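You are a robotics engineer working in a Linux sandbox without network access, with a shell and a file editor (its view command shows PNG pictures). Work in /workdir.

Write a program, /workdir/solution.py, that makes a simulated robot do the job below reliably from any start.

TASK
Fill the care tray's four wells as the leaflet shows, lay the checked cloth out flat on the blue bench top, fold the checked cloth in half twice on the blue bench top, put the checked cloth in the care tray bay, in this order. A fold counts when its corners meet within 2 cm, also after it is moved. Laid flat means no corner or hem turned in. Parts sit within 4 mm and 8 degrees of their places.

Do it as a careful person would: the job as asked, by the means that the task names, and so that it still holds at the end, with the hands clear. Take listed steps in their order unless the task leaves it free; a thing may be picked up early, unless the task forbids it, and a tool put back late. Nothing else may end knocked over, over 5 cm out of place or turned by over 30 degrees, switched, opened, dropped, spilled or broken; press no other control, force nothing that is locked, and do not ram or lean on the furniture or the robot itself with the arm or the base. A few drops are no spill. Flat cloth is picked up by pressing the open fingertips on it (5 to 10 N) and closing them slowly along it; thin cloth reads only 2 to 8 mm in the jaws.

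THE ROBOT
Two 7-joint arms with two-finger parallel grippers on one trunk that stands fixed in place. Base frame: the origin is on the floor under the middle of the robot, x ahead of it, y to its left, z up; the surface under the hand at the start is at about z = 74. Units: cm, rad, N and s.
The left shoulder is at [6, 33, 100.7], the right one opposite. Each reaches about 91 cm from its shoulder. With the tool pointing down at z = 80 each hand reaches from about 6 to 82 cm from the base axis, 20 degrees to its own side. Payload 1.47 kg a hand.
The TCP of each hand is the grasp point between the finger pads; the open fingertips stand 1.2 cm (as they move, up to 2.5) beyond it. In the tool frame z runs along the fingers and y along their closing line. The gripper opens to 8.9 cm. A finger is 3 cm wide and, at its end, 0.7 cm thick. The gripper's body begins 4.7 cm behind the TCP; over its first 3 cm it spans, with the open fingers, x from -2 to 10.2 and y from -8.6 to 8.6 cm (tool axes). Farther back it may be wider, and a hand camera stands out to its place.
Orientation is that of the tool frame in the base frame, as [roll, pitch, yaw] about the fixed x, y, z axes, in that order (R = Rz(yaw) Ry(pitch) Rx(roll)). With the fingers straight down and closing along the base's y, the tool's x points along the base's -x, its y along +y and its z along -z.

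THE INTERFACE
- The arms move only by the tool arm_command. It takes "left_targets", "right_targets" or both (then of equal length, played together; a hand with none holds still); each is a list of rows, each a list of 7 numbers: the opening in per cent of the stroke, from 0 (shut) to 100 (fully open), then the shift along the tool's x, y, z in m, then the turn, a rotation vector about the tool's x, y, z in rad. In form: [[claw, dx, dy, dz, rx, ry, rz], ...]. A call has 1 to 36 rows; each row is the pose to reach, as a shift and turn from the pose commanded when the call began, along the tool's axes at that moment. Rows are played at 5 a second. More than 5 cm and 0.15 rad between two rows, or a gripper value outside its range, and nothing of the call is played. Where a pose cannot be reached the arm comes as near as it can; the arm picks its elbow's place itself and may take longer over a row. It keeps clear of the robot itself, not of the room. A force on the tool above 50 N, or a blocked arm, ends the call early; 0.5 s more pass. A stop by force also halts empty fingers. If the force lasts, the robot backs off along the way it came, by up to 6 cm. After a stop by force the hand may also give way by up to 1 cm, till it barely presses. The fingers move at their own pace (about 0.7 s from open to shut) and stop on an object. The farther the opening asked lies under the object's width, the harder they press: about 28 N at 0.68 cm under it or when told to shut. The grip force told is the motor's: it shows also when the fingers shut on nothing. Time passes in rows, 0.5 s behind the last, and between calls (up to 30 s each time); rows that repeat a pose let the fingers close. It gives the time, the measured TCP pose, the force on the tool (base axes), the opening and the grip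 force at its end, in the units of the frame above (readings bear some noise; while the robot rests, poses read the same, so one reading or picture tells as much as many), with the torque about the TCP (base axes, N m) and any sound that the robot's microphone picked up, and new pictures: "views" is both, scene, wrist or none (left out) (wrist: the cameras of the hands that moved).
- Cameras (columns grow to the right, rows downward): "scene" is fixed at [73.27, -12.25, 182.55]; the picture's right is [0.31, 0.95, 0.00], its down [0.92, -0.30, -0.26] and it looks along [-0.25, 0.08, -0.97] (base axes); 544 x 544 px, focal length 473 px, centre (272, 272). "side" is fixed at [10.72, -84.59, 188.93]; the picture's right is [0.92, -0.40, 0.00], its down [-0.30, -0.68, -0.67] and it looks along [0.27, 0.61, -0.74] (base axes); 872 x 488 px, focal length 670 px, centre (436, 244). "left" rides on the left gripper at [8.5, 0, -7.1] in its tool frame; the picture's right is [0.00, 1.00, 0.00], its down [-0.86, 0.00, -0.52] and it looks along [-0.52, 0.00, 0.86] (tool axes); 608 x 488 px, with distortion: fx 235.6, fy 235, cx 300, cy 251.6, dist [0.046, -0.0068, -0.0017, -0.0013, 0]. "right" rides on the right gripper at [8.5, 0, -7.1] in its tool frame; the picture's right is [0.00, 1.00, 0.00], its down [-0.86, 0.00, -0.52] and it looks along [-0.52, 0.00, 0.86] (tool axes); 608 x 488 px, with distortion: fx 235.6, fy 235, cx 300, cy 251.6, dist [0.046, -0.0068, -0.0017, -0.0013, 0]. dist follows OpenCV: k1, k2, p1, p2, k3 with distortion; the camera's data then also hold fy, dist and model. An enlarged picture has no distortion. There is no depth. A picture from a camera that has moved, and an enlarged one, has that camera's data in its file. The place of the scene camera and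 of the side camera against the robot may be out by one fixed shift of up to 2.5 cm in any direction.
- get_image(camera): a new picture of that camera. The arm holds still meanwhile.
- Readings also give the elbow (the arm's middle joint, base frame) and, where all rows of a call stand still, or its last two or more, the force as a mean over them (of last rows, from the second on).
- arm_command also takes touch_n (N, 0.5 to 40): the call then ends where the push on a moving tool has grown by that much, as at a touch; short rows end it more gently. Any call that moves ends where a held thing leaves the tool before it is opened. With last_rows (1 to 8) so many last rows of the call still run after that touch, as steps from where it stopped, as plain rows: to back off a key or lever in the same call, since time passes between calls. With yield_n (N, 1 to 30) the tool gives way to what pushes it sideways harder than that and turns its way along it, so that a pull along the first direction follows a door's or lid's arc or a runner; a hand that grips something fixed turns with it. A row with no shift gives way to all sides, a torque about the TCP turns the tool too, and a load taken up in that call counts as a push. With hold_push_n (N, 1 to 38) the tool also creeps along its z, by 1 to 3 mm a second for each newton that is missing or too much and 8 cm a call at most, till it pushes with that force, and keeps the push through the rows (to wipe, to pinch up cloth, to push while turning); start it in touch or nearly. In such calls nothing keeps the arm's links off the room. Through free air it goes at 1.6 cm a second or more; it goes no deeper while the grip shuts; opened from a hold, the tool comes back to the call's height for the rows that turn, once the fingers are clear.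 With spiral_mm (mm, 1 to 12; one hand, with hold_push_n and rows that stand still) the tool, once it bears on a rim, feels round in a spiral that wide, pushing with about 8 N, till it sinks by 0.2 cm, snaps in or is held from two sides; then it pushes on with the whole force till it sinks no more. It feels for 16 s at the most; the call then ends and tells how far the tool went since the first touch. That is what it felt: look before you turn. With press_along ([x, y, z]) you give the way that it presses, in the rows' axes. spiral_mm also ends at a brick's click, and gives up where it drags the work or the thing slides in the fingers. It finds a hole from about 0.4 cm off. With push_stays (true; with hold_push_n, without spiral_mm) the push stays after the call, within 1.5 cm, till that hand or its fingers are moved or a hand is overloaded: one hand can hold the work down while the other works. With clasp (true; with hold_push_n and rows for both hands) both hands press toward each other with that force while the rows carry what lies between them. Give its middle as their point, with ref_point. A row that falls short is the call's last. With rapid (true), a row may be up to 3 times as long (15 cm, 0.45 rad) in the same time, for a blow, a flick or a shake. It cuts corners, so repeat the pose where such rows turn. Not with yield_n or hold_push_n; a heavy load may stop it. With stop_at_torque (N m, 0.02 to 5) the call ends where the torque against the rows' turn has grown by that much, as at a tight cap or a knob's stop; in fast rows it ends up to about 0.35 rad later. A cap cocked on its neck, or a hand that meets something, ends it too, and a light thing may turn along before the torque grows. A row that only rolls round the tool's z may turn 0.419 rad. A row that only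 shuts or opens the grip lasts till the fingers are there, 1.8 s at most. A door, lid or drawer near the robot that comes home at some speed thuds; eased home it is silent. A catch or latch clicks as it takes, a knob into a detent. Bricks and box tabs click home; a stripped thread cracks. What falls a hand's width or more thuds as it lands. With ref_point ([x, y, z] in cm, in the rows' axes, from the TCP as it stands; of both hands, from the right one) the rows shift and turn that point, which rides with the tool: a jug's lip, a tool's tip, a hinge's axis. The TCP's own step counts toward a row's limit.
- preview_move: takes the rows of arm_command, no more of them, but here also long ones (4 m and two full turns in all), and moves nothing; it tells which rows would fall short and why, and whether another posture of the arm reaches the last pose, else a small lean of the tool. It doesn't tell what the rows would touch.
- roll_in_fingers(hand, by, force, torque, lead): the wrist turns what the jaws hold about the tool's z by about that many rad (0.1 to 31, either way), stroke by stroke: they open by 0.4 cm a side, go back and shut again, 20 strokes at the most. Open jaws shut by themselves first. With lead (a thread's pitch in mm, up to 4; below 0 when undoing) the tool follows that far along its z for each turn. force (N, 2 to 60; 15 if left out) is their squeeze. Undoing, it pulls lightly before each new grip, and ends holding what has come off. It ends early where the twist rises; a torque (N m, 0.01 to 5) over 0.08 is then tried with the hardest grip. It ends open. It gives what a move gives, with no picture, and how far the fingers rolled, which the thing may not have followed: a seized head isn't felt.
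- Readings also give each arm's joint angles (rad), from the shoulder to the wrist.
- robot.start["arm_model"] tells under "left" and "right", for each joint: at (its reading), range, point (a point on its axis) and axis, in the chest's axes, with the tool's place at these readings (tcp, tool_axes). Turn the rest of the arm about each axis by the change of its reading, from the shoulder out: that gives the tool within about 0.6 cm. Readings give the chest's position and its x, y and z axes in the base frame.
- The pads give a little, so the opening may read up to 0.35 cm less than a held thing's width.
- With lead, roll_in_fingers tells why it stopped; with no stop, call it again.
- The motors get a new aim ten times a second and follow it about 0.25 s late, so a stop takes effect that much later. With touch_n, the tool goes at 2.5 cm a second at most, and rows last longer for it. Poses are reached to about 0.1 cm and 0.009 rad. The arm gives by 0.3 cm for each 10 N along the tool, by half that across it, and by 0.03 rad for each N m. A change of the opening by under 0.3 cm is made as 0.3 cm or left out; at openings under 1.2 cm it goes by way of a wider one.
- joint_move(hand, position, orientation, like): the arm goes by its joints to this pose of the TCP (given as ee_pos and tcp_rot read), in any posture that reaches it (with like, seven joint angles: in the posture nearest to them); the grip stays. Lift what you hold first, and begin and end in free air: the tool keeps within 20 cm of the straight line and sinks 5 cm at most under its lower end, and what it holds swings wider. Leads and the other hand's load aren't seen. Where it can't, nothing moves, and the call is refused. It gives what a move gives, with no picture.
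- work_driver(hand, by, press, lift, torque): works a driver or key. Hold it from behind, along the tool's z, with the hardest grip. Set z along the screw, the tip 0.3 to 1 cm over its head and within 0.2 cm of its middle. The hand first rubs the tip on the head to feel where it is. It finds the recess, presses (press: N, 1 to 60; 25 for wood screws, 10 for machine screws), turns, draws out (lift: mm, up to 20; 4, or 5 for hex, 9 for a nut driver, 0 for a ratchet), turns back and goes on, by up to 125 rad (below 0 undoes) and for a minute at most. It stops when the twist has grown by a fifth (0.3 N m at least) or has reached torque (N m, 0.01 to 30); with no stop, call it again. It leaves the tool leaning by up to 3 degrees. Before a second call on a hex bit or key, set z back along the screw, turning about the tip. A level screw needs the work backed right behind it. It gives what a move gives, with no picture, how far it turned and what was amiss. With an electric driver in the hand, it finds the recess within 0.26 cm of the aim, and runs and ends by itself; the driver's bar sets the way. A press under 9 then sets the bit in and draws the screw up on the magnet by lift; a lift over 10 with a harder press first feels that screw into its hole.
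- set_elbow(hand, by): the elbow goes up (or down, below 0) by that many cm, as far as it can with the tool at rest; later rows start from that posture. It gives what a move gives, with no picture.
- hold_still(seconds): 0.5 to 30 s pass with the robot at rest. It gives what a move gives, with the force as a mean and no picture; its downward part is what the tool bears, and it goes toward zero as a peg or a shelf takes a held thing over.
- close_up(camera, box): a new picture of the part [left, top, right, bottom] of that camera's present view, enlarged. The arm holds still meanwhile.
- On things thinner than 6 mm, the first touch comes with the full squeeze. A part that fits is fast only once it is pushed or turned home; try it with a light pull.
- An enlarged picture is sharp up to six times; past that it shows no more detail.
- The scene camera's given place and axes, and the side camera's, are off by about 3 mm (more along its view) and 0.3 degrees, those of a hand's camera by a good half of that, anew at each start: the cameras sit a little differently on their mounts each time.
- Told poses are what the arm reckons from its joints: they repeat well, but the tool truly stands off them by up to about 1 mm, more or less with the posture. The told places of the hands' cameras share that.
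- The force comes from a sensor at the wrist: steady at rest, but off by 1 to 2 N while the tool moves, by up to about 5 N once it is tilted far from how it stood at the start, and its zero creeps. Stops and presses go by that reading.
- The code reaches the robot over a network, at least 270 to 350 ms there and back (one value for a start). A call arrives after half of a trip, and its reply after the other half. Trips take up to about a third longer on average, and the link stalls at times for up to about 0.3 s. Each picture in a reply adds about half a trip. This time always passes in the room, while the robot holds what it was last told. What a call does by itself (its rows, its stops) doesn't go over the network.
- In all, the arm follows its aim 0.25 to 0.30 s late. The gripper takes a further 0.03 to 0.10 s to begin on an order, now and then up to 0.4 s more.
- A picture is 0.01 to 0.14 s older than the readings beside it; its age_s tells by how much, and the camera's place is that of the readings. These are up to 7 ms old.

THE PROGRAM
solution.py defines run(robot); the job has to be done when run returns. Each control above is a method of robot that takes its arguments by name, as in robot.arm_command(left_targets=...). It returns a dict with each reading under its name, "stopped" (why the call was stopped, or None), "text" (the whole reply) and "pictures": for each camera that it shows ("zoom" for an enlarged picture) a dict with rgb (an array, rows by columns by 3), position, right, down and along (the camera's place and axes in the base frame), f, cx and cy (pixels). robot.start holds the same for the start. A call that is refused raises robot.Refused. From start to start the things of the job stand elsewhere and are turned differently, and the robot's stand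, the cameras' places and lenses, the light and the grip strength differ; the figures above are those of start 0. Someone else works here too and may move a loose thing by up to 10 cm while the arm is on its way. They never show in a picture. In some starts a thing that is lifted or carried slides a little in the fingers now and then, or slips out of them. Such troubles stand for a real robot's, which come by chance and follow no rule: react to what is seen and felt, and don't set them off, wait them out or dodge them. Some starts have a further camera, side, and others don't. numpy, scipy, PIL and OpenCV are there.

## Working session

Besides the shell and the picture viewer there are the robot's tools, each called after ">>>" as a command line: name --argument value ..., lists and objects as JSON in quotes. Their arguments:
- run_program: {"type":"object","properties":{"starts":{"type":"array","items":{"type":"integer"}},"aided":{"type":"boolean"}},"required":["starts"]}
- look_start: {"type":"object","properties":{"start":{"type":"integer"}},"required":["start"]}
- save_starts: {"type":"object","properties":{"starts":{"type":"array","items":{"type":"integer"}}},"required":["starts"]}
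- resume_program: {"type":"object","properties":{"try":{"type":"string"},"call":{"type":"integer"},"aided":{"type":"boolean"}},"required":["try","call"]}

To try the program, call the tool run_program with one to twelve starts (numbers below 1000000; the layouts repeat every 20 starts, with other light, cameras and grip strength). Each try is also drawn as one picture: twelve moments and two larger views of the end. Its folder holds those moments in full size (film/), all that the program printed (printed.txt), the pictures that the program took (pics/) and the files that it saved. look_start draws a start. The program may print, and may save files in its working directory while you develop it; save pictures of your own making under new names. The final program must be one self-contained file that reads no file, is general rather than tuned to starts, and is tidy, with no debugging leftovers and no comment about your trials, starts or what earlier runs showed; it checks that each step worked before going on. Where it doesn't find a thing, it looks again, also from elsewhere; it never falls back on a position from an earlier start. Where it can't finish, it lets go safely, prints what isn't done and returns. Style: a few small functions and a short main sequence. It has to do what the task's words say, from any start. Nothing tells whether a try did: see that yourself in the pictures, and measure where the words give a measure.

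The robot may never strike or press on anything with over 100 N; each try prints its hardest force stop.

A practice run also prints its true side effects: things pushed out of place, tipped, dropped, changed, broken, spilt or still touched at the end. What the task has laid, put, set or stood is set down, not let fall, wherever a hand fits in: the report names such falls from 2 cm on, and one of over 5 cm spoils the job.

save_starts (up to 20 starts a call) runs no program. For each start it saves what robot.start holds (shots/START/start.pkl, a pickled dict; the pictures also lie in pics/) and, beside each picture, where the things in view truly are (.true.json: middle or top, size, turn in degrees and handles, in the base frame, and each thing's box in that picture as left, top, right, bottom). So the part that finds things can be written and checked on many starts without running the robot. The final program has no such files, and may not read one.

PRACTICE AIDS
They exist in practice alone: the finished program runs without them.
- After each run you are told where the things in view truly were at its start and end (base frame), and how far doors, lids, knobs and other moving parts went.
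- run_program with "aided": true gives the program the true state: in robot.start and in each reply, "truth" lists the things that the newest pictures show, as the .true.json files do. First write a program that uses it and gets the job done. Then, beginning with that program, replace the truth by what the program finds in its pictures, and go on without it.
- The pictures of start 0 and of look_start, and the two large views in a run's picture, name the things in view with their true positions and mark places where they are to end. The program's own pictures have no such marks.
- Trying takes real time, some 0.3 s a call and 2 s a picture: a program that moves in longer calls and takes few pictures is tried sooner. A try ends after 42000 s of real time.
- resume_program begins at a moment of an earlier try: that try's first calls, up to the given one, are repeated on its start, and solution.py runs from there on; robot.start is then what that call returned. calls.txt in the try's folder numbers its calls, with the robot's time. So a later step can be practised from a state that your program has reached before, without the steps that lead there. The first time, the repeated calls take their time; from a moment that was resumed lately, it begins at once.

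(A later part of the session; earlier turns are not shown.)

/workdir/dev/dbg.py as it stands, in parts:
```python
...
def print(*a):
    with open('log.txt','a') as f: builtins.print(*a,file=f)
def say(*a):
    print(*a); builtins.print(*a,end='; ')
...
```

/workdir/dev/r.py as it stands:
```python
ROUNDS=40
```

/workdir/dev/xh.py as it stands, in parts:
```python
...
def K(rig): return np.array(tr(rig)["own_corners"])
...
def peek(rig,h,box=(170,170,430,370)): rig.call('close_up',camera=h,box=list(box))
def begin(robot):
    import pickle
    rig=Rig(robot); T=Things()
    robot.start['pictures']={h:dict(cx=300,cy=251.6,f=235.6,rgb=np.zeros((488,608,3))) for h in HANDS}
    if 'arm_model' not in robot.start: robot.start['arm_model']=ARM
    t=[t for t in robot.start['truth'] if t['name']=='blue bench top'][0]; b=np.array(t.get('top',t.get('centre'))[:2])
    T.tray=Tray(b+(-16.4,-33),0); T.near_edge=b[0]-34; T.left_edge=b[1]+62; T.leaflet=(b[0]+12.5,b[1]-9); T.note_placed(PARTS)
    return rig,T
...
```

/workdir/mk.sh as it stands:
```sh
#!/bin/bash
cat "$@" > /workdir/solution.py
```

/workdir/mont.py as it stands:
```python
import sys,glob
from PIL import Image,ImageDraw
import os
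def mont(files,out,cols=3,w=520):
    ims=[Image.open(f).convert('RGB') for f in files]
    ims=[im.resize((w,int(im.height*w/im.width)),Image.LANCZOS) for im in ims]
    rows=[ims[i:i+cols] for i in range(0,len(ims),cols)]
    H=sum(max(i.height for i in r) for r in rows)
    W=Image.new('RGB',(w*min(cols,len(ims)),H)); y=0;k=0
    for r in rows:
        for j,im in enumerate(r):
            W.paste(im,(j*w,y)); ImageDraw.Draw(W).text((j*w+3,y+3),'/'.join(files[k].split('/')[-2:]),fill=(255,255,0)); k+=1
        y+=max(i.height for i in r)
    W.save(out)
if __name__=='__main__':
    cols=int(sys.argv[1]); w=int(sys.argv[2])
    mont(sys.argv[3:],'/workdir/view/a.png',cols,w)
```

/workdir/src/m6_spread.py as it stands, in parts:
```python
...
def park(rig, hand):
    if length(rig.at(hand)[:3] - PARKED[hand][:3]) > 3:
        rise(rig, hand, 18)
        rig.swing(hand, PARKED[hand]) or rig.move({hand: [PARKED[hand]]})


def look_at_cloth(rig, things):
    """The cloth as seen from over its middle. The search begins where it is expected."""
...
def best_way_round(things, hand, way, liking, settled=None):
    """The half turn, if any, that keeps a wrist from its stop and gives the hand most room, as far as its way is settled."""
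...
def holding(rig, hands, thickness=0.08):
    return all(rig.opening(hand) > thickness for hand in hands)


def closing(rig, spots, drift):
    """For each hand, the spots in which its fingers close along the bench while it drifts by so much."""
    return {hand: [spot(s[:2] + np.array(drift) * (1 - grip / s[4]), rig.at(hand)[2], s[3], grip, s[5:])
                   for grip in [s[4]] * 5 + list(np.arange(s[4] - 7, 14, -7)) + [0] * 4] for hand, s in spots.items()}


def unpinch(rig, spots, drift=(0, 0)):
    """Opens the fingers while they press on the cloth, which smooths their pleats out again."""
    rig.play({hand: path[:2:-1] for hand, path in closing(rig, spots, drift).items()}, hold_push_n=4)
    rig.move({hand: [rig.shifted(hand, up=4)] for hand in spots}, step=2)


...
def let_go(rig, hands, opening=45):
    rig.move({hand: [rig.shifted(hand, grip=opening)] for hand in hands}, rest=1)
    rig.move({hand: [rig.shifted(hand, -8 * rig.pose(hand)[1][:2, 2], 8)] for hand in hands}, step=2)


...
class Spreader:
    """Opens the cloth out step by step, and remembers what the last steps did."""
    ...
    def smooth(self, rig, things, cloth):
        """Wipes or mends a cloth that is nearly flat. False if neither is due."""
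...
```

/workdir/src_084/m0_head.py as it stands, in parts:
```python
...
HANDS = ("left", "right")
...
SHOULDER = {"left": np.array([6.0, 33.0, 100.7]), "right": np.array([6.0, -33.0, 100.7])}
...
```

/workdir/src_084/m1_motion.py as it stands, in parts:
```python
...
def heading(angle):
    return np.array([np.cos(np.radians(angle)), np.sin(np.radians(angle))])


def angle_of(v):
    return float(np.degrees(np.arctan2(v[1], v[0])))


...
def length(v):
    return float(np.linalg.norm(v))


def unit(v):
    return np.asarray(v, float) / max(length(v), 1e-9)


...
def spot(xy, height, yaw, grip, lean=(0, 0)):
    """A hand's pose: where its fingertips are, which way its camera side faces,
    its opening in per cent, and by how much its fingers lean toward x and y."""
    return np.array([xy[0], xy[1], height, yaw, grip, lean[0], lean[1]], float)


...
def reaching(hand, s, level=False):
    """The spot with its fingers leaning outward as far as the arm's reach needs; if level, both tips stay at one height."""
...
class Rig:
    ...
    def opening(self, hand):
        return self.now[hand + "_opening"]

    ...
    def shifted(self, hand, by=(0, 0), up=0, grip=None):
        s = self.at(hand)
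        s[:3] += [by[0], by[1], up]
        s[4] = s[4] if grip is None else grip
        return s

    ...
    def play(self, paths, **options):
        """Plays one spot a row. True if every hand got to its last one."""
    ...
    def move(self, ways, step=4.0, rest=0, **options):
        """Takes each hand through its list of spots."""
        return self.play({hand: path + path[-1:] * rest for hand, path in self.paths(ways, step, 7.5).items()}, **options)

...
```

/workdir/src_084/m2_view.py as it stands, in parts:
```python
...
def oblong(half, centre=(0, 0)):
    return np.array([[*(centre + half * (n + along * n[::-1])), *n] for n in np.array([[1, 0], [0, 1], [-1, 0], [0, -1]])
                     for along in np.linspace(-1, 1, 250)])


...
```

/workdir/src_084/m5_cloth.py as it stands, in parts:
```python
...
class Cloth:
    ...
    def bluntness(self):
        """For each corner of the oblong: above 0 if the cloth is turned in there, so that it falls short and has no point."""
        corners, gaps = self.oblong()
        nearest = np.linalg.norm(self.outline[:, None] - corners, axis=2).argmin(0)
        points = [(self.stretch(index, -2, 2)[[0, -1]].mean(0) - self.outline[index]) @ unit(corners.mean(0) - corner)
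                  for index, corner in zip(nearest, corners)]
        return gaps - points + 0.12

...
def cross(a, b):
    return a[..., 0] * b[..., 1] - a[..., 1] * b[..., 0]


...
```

View /workdir/view/a.png

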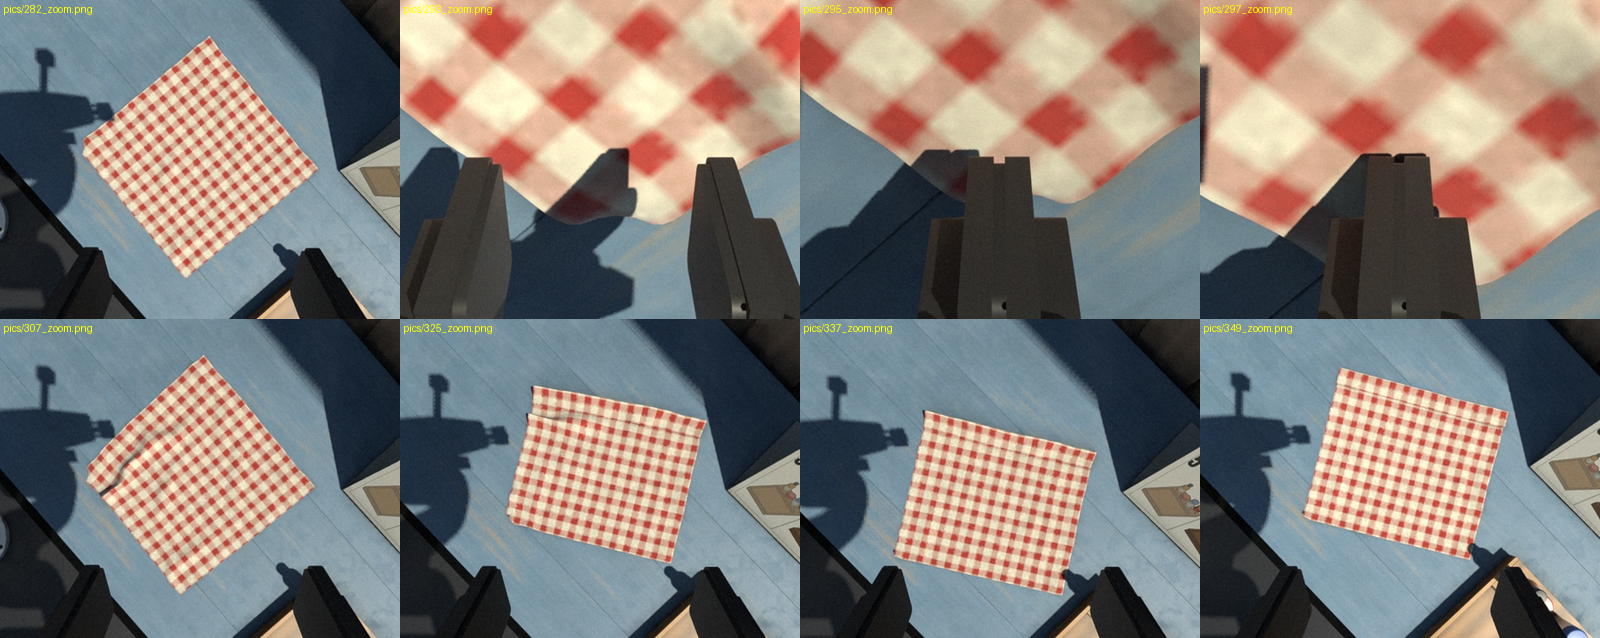

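```bash
cd /workdir; cat > dev/t_pin.py <<'E'
import sys,re,glob,numpy as np,collections
R=collections.defaultdict(list)
for f in sorted(sum((glob.glob(f'/workdir/runs/{a}*/log.txt') for a in sys.argv[1:]),[])):
    p=[]
    for l in open(f):
        if l.startswith('LOOK'): p=[]
        if ' pinch ' in l: s=eval(re.search(r'(\[.*?\])',l).group(1)); p.append((float(re.search(r'open ([-\d.]+)',l).group(1)),round(np.hypot(*s[5:]))))
        m=re.match(r'(MEND|HEM|EDGE|TIP|FOLD1)( FAILED)?',l)
        if m: R[m.group(1)].append((f.split('start')[1].split('/')[0],bool(m.group(2)),p))
for k,v in R.items():
    bad=[(s,p) for s,fl,p in v if fl or any(o<0.09 for o,_ in p)]
    print(k,len(v),'bad',len(bad),' '.join('%s:%s'%(s,','.join('%.2f/%d'%x for x in p)) for s,p in bad))
print(' '.join('%s:%.2f'%(s,p[0][0]) for s,fl,p in R['MEND'] if p))
E
python3 dev/t_pin.py 064 084; grep -E "pinch" runs/093_start100/log.txt | cut -c1-150
```

```text
TIP 76 bad 3 90:0.00/0 95:0.00/0 95:0.17/0
HEM 88 bad 10 81:0.00/0,0.75/0 84:0.24/0,0.00/0 84:0.41/0,0.00/0 84:0.36/0,0.36/0 87:0.24/1,0.00/0 89:0.23/0,0.00/0 101:0.21/0,0.00/0 101:0.21/0,0.00/0 102:0.24/0,0.56/0 102:0.92/1,0.28/0
FOLD1 29 bad 0 
EDGE 83 bad 11 81:0.65/0,0.00/1 81:0.24/0,0.07/0 83:0.11/0,0.72/1 84:0.00/0,0.00/0 89:0.31/0,0.31/0 100:0.00/0,0.17/0 101:0.00/0,0.00/0 93:0.00/1,0.77/0 93:0.65/10,0.12/0 93:0.00/0,0.56/3 95:0.00/0,1.15/0
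MEND 28 bad 16 100:0.00/0 100:0.00/0 100:0.00/0 100:0.00/0 100:0.00/0 100:0.00/0 100:0.00/0 100:0.00/0 100:0.00/0 101:0.00/0 102:0.00/0 93:0.00/0 95:0.00/0 96:0.00/0 96:0.08/0 96:0.00/0
83:0.25 85:0.22 91:0.16 91:0.24 91:0.24 100:0.00 100:0.00 100:0.00 100:0.00 100:0.00 100:0.00 100:0.00 100:0.00 100:0.00 101:0.32 101:0.32 101:0.00 102:0.15 102:0.24 102:0.00 93:0.24 93:0.00 95:0.00 96:0.00 96:0.08 96:0.13 96:0.00 98:0.16
   pinch left [33.4, 27.5, 0.2, -46.8, 0.0, 0.0, -0.1] F [-0.4, -0.2, 0.0] open 0.0 ff 23.2 q [-0.0, -0.2, 0.2, 2.9, 0.1, 0.4, -0.7]
pinched [1.8, 0.5, 0.1]
   pinch left [30.0, 1.8, 0.1, -3.0, 0.0, 0.3, 0.1] F [-0.2, -0.5, 0.9] open 0.24 ff 28.3 q [-1.1, -0.3, 2.1, 2.5, 0.6, 0.5, 0.4]
   pinch right [60.3, 0.5, 0.1, 181.6, 0.0, 0.4, -0.2] F [0.4, 0.5, 2.6] open 0.24 ff 27.6 q [0.6, 0.8, -0.1, 1.5, 0.1, 0.9, -2.6]
```

```bash
cd /workdir; cat > dev/x34.py <<'E'
ROUNDS=30
def run(robot):
    rig,T=begin(robot); T.cloth=K(rig)[:,:2].mean(0)
    cl=look_at_cloth(rig,T); cs,g=cl.oblong(); w=np.argmax(cl.bluntness()); c=cs[w]; inw=unit(cs.mean(0)-c); i=np.argmin(np.linalg.norm(K(rig)[:,:2]-c,axis=1))
    def rel(tag): q=K(rig)[i]; say(tag,np.r_[(q[:2]-c)@inw,cross(q[:2]-c,inw),q[2]-74])
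    def ideal(tag): k=K(rig); say(tag,[round(47.4-length(k[j,:2]-k[j+2,:2]),1) for j in (0,1)],k[:,2]-74)
    h,o=sorted(HANDS, key=lambda hand: length(c - SHOULDER[hand][:2] - 30 * heading(0))); park(rig,o)
    for ins,op,F in TRIES:
        way = np.array([spot(c + (inset+ins-4.6) * inw, height, angle_of(-inw), grip) for inset, height, grip in (
            (4.6, 8, op), (4.6, 0.5, op), (4.6, 2.9, 0), (2.7, 2.9, 0), (3.1, 0.3, 0), (4.9, 0.3, op))])
        way[:, 3] += best_way_round(T, h, way, 0)[0]; way[1:] = [reaching(h, s, level=True) for s in way[1:]]
        rig.move({h:way[:1]}); rig.move({h:[way[1]+[0,0,3,0,0,0,0]]}); rig.move({h:way[1:2]},step=0.5,touch_n=5)
        path=closing(rig,{h:way[1]},(0,0))[h]
        rig.play({h:path[:-5]},hold_push_n=F); peek(rig,h,(230,210,370,340)); rig.play({h:path[-5:]},hold_push_n=F)
        rig.move({h:[rig.shifted(h,up=0.3)]},rest=2); rel('\npinched %s %.2f'%((ins,op,F),rig.opening(h))); peek(rig,h,(230,210,370,340))
        if holding(rig,[h]): break
        unpinch(rig,{h:way[1]})
    else: return
    rig.move({h:way[2:5]},step=1); rel('down')
    unpinch(rig,{h:way[5]},-1.8*inw); rel('free'); let_go(rig,[h])
    away=180*(inw[0]<0); S=Spreader(); S.mends=9; S.wipes=[(away, 4), (away+180, 2)]
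    while True:
        cl=look_at_cloth(rig,T); say(cl.bluntness())
        if not S.smooth(rig,T,cl): break
        ideal('\nwiped')
TRIES=[(4.6,45,10),(5.6,62,9),(4.0,36,9)]
E
./mk.sh src/m[0-7]*.py dev/dbg.py dev/r.py dev/xh.py dev/x34.py
```

```text
(no output)
```

>>> resume_program --try "084_start100" --call 235 --aided true

```text
start 100: the program ran to its end; ended at 704 s after 54 calls; force stops 0; side effects: none; picture: runs/094_start100/film.png
truly, at the start (base frame, cm): flax oil bottle middle [57.7, -36.8, 78.9], turned -12.0 degrees; wax tin middle [56.4, -3.4, 75.7], turned 177.0 degrees; scouring salt jar middle [47.9, -3.6, 77.5], turned -53.0 degrees; pot brush middle [53.1, -12.7, 77.5], turned 180.0 degrees; checked cloth middle [46.1, 40.6, 75.6], its own corners [[41.1, 45.5, 74.1], [33.6, 39.7, 74.9], [54.0, 40.8, 74.1], [52.5, 50.4, 74.1]], 29% lying open; blue bench top top [53.0, 5.0, 74.0], turned -90.0 degrees; care tray bay top [33.5, -28.0, 74.6], turned -90.0 degrees; care tray middle [36.6, -28.0, 75.4], turned -90.0 degrees; leaflet middle [75.8, -27.3, 87.3], turned -89.0 degrees
truly, at the end (base frame, cm): flax oil bottle middle [47.6, -19.7, 80.3], turned -8.0 degrees; wax tin middle [47.5, -25.2, 77.1], turned 46.0 degrees; scouring salt jar middle [47.6, -30.8, 78.9], turned -58.0 degrees; pot brush middle [47.5, -36.2, 78.9], turned 67.0 degrees; checked cloth middle [45.4, 16.2, 74.1], its own corners [[62.2, 33.1, 74.5], [30.2, 31.4, 74.1], [28.6, -0.7, 74.1], [62.3, -0.6, 74.7]], 99% lying open; blue bench top top [53.0, 5.0, 74.0], turned -90.0 degrees; care tray bay top [33.6, -28.0, 74.6], turned -90.0 degrees
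2: 102% 
pinched (4.6, 45, 10) 0.00 [1.7, 0.1, 0.1]; 
pinched (5.6, 62, 9) 0.19 [1.1, -0.6, 1.3]; down [-0.6, -0.4, 1.5]; free [1.2, -2.9, 0.1]; 32: 94% [-0.6, -0.5, -0.9, 1.6]; WIPE 4; 
wiped [-0.2, 1.6] [0.4, 0.1, 0.1, 0.7]; 43: 101% [-0.8, -1.0, -1.1, 0.7]; WIPE 2; 
wiped [-0.3, 2.1] [0.5, 0.1, 0.1, 0.7]; 54: 102% [-1.0, -1.0, -1.2, 1.2];
```

```bash
cd /workdir; python3 mont.py 4 400 $(ls runs/094_start100/pics/*zoom*.png | awk -F/ '$NF+0>284' | head -8)
```

```text
(no output)
```

View /workdir/view/a.png

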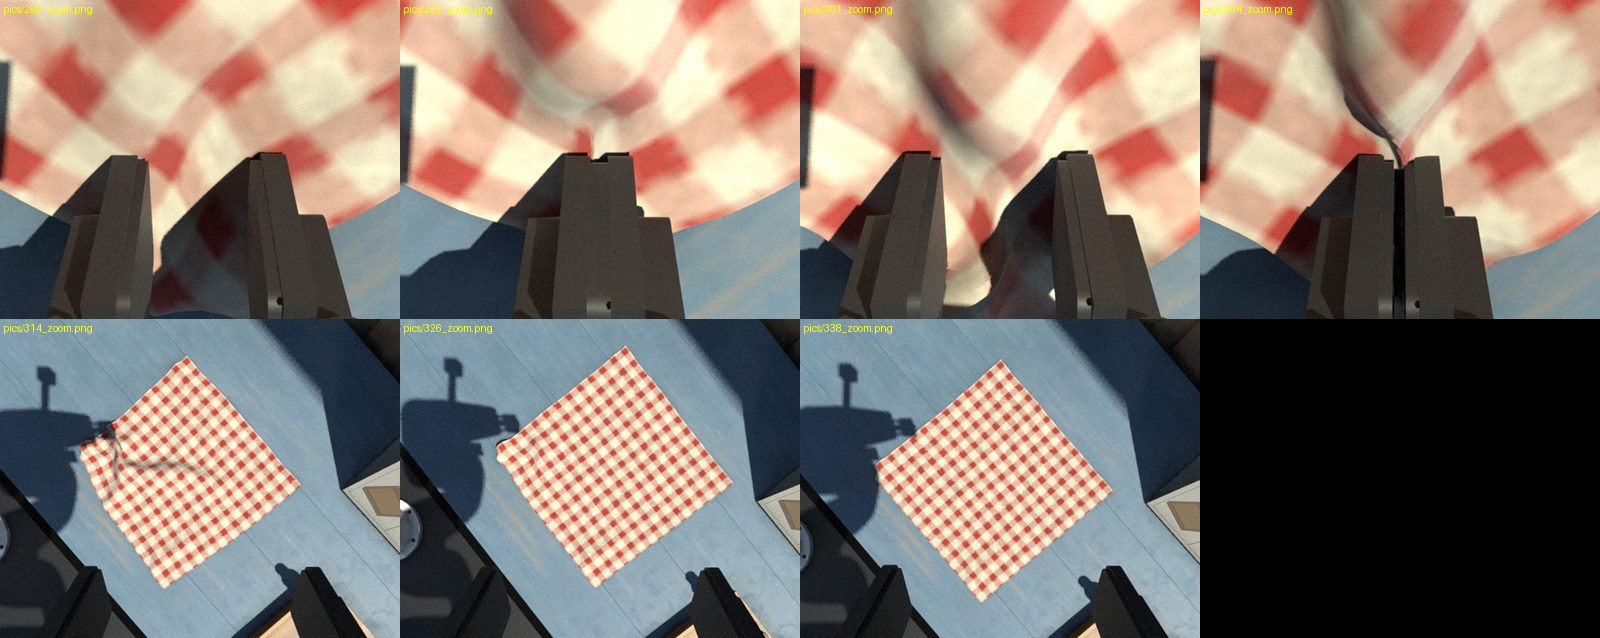

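```bash
cd /workdir; python3 - <<'E'
s=open('/workdir/dev/x34.py').read()
a=s.index("    away=180*")
s=s[:a]+'''    away=180*(inw[0]<0); S=Spreader(); S.mends=9
    for wp in ((away, 4), None, (away+180, 2)):
        cl=look_at_cloth(rig,T); say(cl.bluntness())
        if wp: S.wipes=[wp]; S.smooth(rig,T,cl); ideal('\\nwiped'); continue
        cs,g=cl.oblong(); w=np.argmax(cl.bluntness()); c=cs[w]; inw=unit(cs.mean(0)-c); say(g[w]); rel('\\nbefore')
        way=np.array([spot(c+ins*inw,z,angle_of(-inw),0) for ins,z in ((-1,10),(-1,1.8),(1,1.15),(2.5,0.65),(3.7,0.25))])
        way[:,3]+=best_way_round(T,h,way,0)[0]; park(rig,o); rig.move({h:way[:2]}); peek(rig,h,(230,190,370,320))
        for s in way[2:]: rig.move({h:[s]},step=0.5); rel('>')
        rig.play({h:[way[-1]]*3},hold_push_n=4); rel('pressed'); rig.move({h:[rig.shifted(h,up=3)]}); rel('up'); peek(rig,h,(230,190,370,320)); ideal('\\nstroked')
    cl=look_at_cloth(rig,T); say(cl.bluntness())
TRIES=[(4.6,45,6),(5.6,62,9)]
'''
s=s.replace(" peek(rig,h,(230,210,370,340));","").replace("; peek(rig,h,(230,210,370,340))","")
open('/workdir/dev/x34.py','w').write(s)
E
./mk.sh src/m[0-7]*.py dev/dbg.py dev/r.py dev/xh.py dev/x34.py; python3 -c "import ast;ast.parse(open('/workdir/solution.py').read())"
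```

```text
(no output)
```

>>> resume_program --try "084_start100" --call 235 --aided true

```text
start 100: the program ran to its end; ended at 732 s after 66 calls; force stops 0; side effects: none; picture: runs/095_start100/film.png
truly, at the start (base frame, cm): flax oil bottle middle [57.7, -36.8, 78.9], turned -12.0 degrees; wax tin middle [56.4, -3.4, 75.7], turned 177.0 degrees; scouring salt jar middle [47.9, -3.6, 77.5], turned -53.0 degrees; pot brush middle [53.1, -12.7, 77.5], turned 180.0 degrees; checked cloth middle [46.1, 40.6, 75.6], its own corners [[41.1, 45.5, 74.1], [33.6, 39.7, 74.9], [54.0, 40.8, 74.1], [52.5, 50.4, 74.1]], 29% lying open; blue bench top top [53.0, 5.0, 74.0], turned -90.0 degrees; care tray bay top [33.5, -28.0, 74.6], turned -90.0 degrees; care tray middle [36.6, -28.0, 75.4], turned -90.0 degrees; leaflet middle [75.8, -27.3, 87.3], turned -89.0 degrees
truly, at the end (base frame, cm): flax oil bottle middle [47.6, -19.7, 80.3], turned -8.0 degrees; wax tin middle [47.5, -25.2, 77.1], turned 46.0 degrees; scouring salt jar middle [47.6, -30.8, 78.9], turned -58.0 degrees; pot brush middle [47.5, -36.2, 78.9], turned 67.0 degrees; checked cloth middle [45.7, 15.6, 74.1], its own corners [[62.9, 32.1, 74.5], [31.0, 31.1, 74.1], [28.5, -0.9, 74.1], [62.1, -1.6, 74.7]], 100% lying open; blue bench top top [53.0, 5.0, 74.0], turned -90.0 degrees; care tray bay top [33.6, -28.0, 74.6], turned -90.0 degrees
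2: 102% 
pinched (4.6, 45, 6) 0.00 [1.9, -0.4, 0.1]; 
pinched (5.6, 62, 9) 0.19 [1.1, 0.4, 0.1]; down [-0.0, 0.2, 0.1]; free [1.3, -1.3, 0.1]; 28: 91% [-0.5, -0.4, -0.6, 0.3]; WIPE 4; 
wiped [-0.3, 2.5] [0.4, 0.1, 0.1, 0.7]; 39: 101% [-0.8, -0.9, -1.0, 1.1]; 1.2; 
before [2.1, 0.0, 0.1]; > [2.1, 0.0, 0.1]; > [2.1, 0.0, 0.1]; > [2.4, 0.0, 0.1]; pressed [2.4, 0.0, 0.0]; up [2.3, -0.1, 0.1]; 
stroked [-0.3, 2.7] [0.4, 0.1, 0.1, 0.7]; 55: 100% [-0.9, -1.0, -1.0, 1.1]; WIPE 2; 
wiped [-0.3, 2.3] [0.5, 0.1, 0.1, 0.7]; 66: 102% [-1.0, -1.1, -1.1, 1.5];
```

```bash
cd /workdir; python3 mont.py 3 400 $(ls runs/095_start100/pics/*zoom*.png | tail -6)
```

```text
(no output)
```

View /workdir/view/a.png

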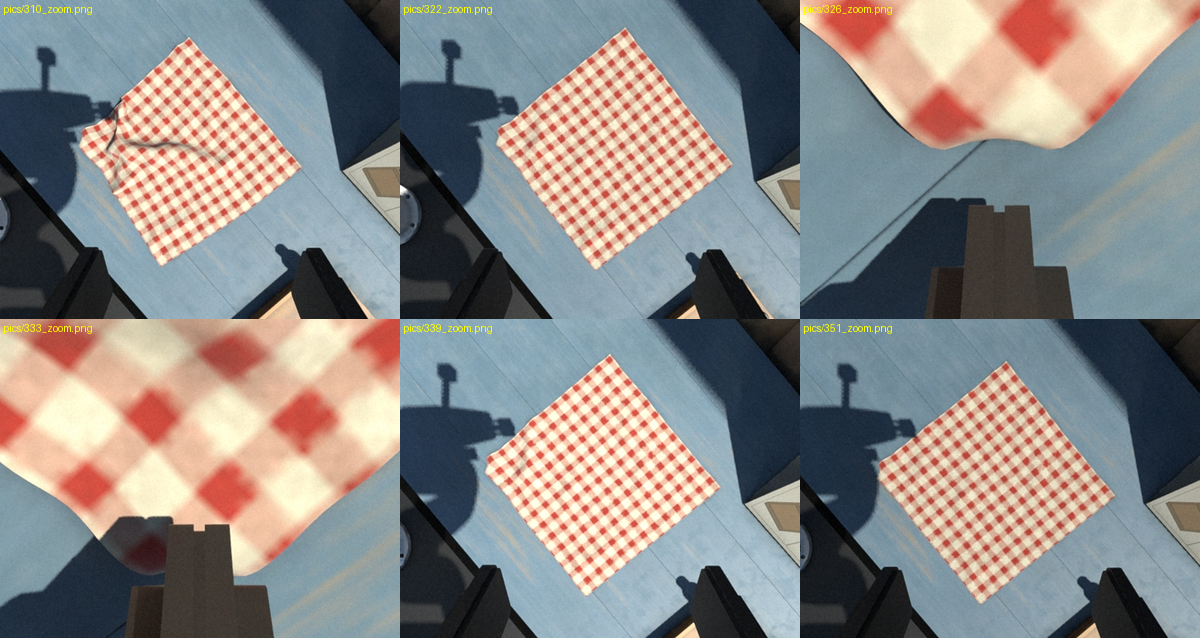

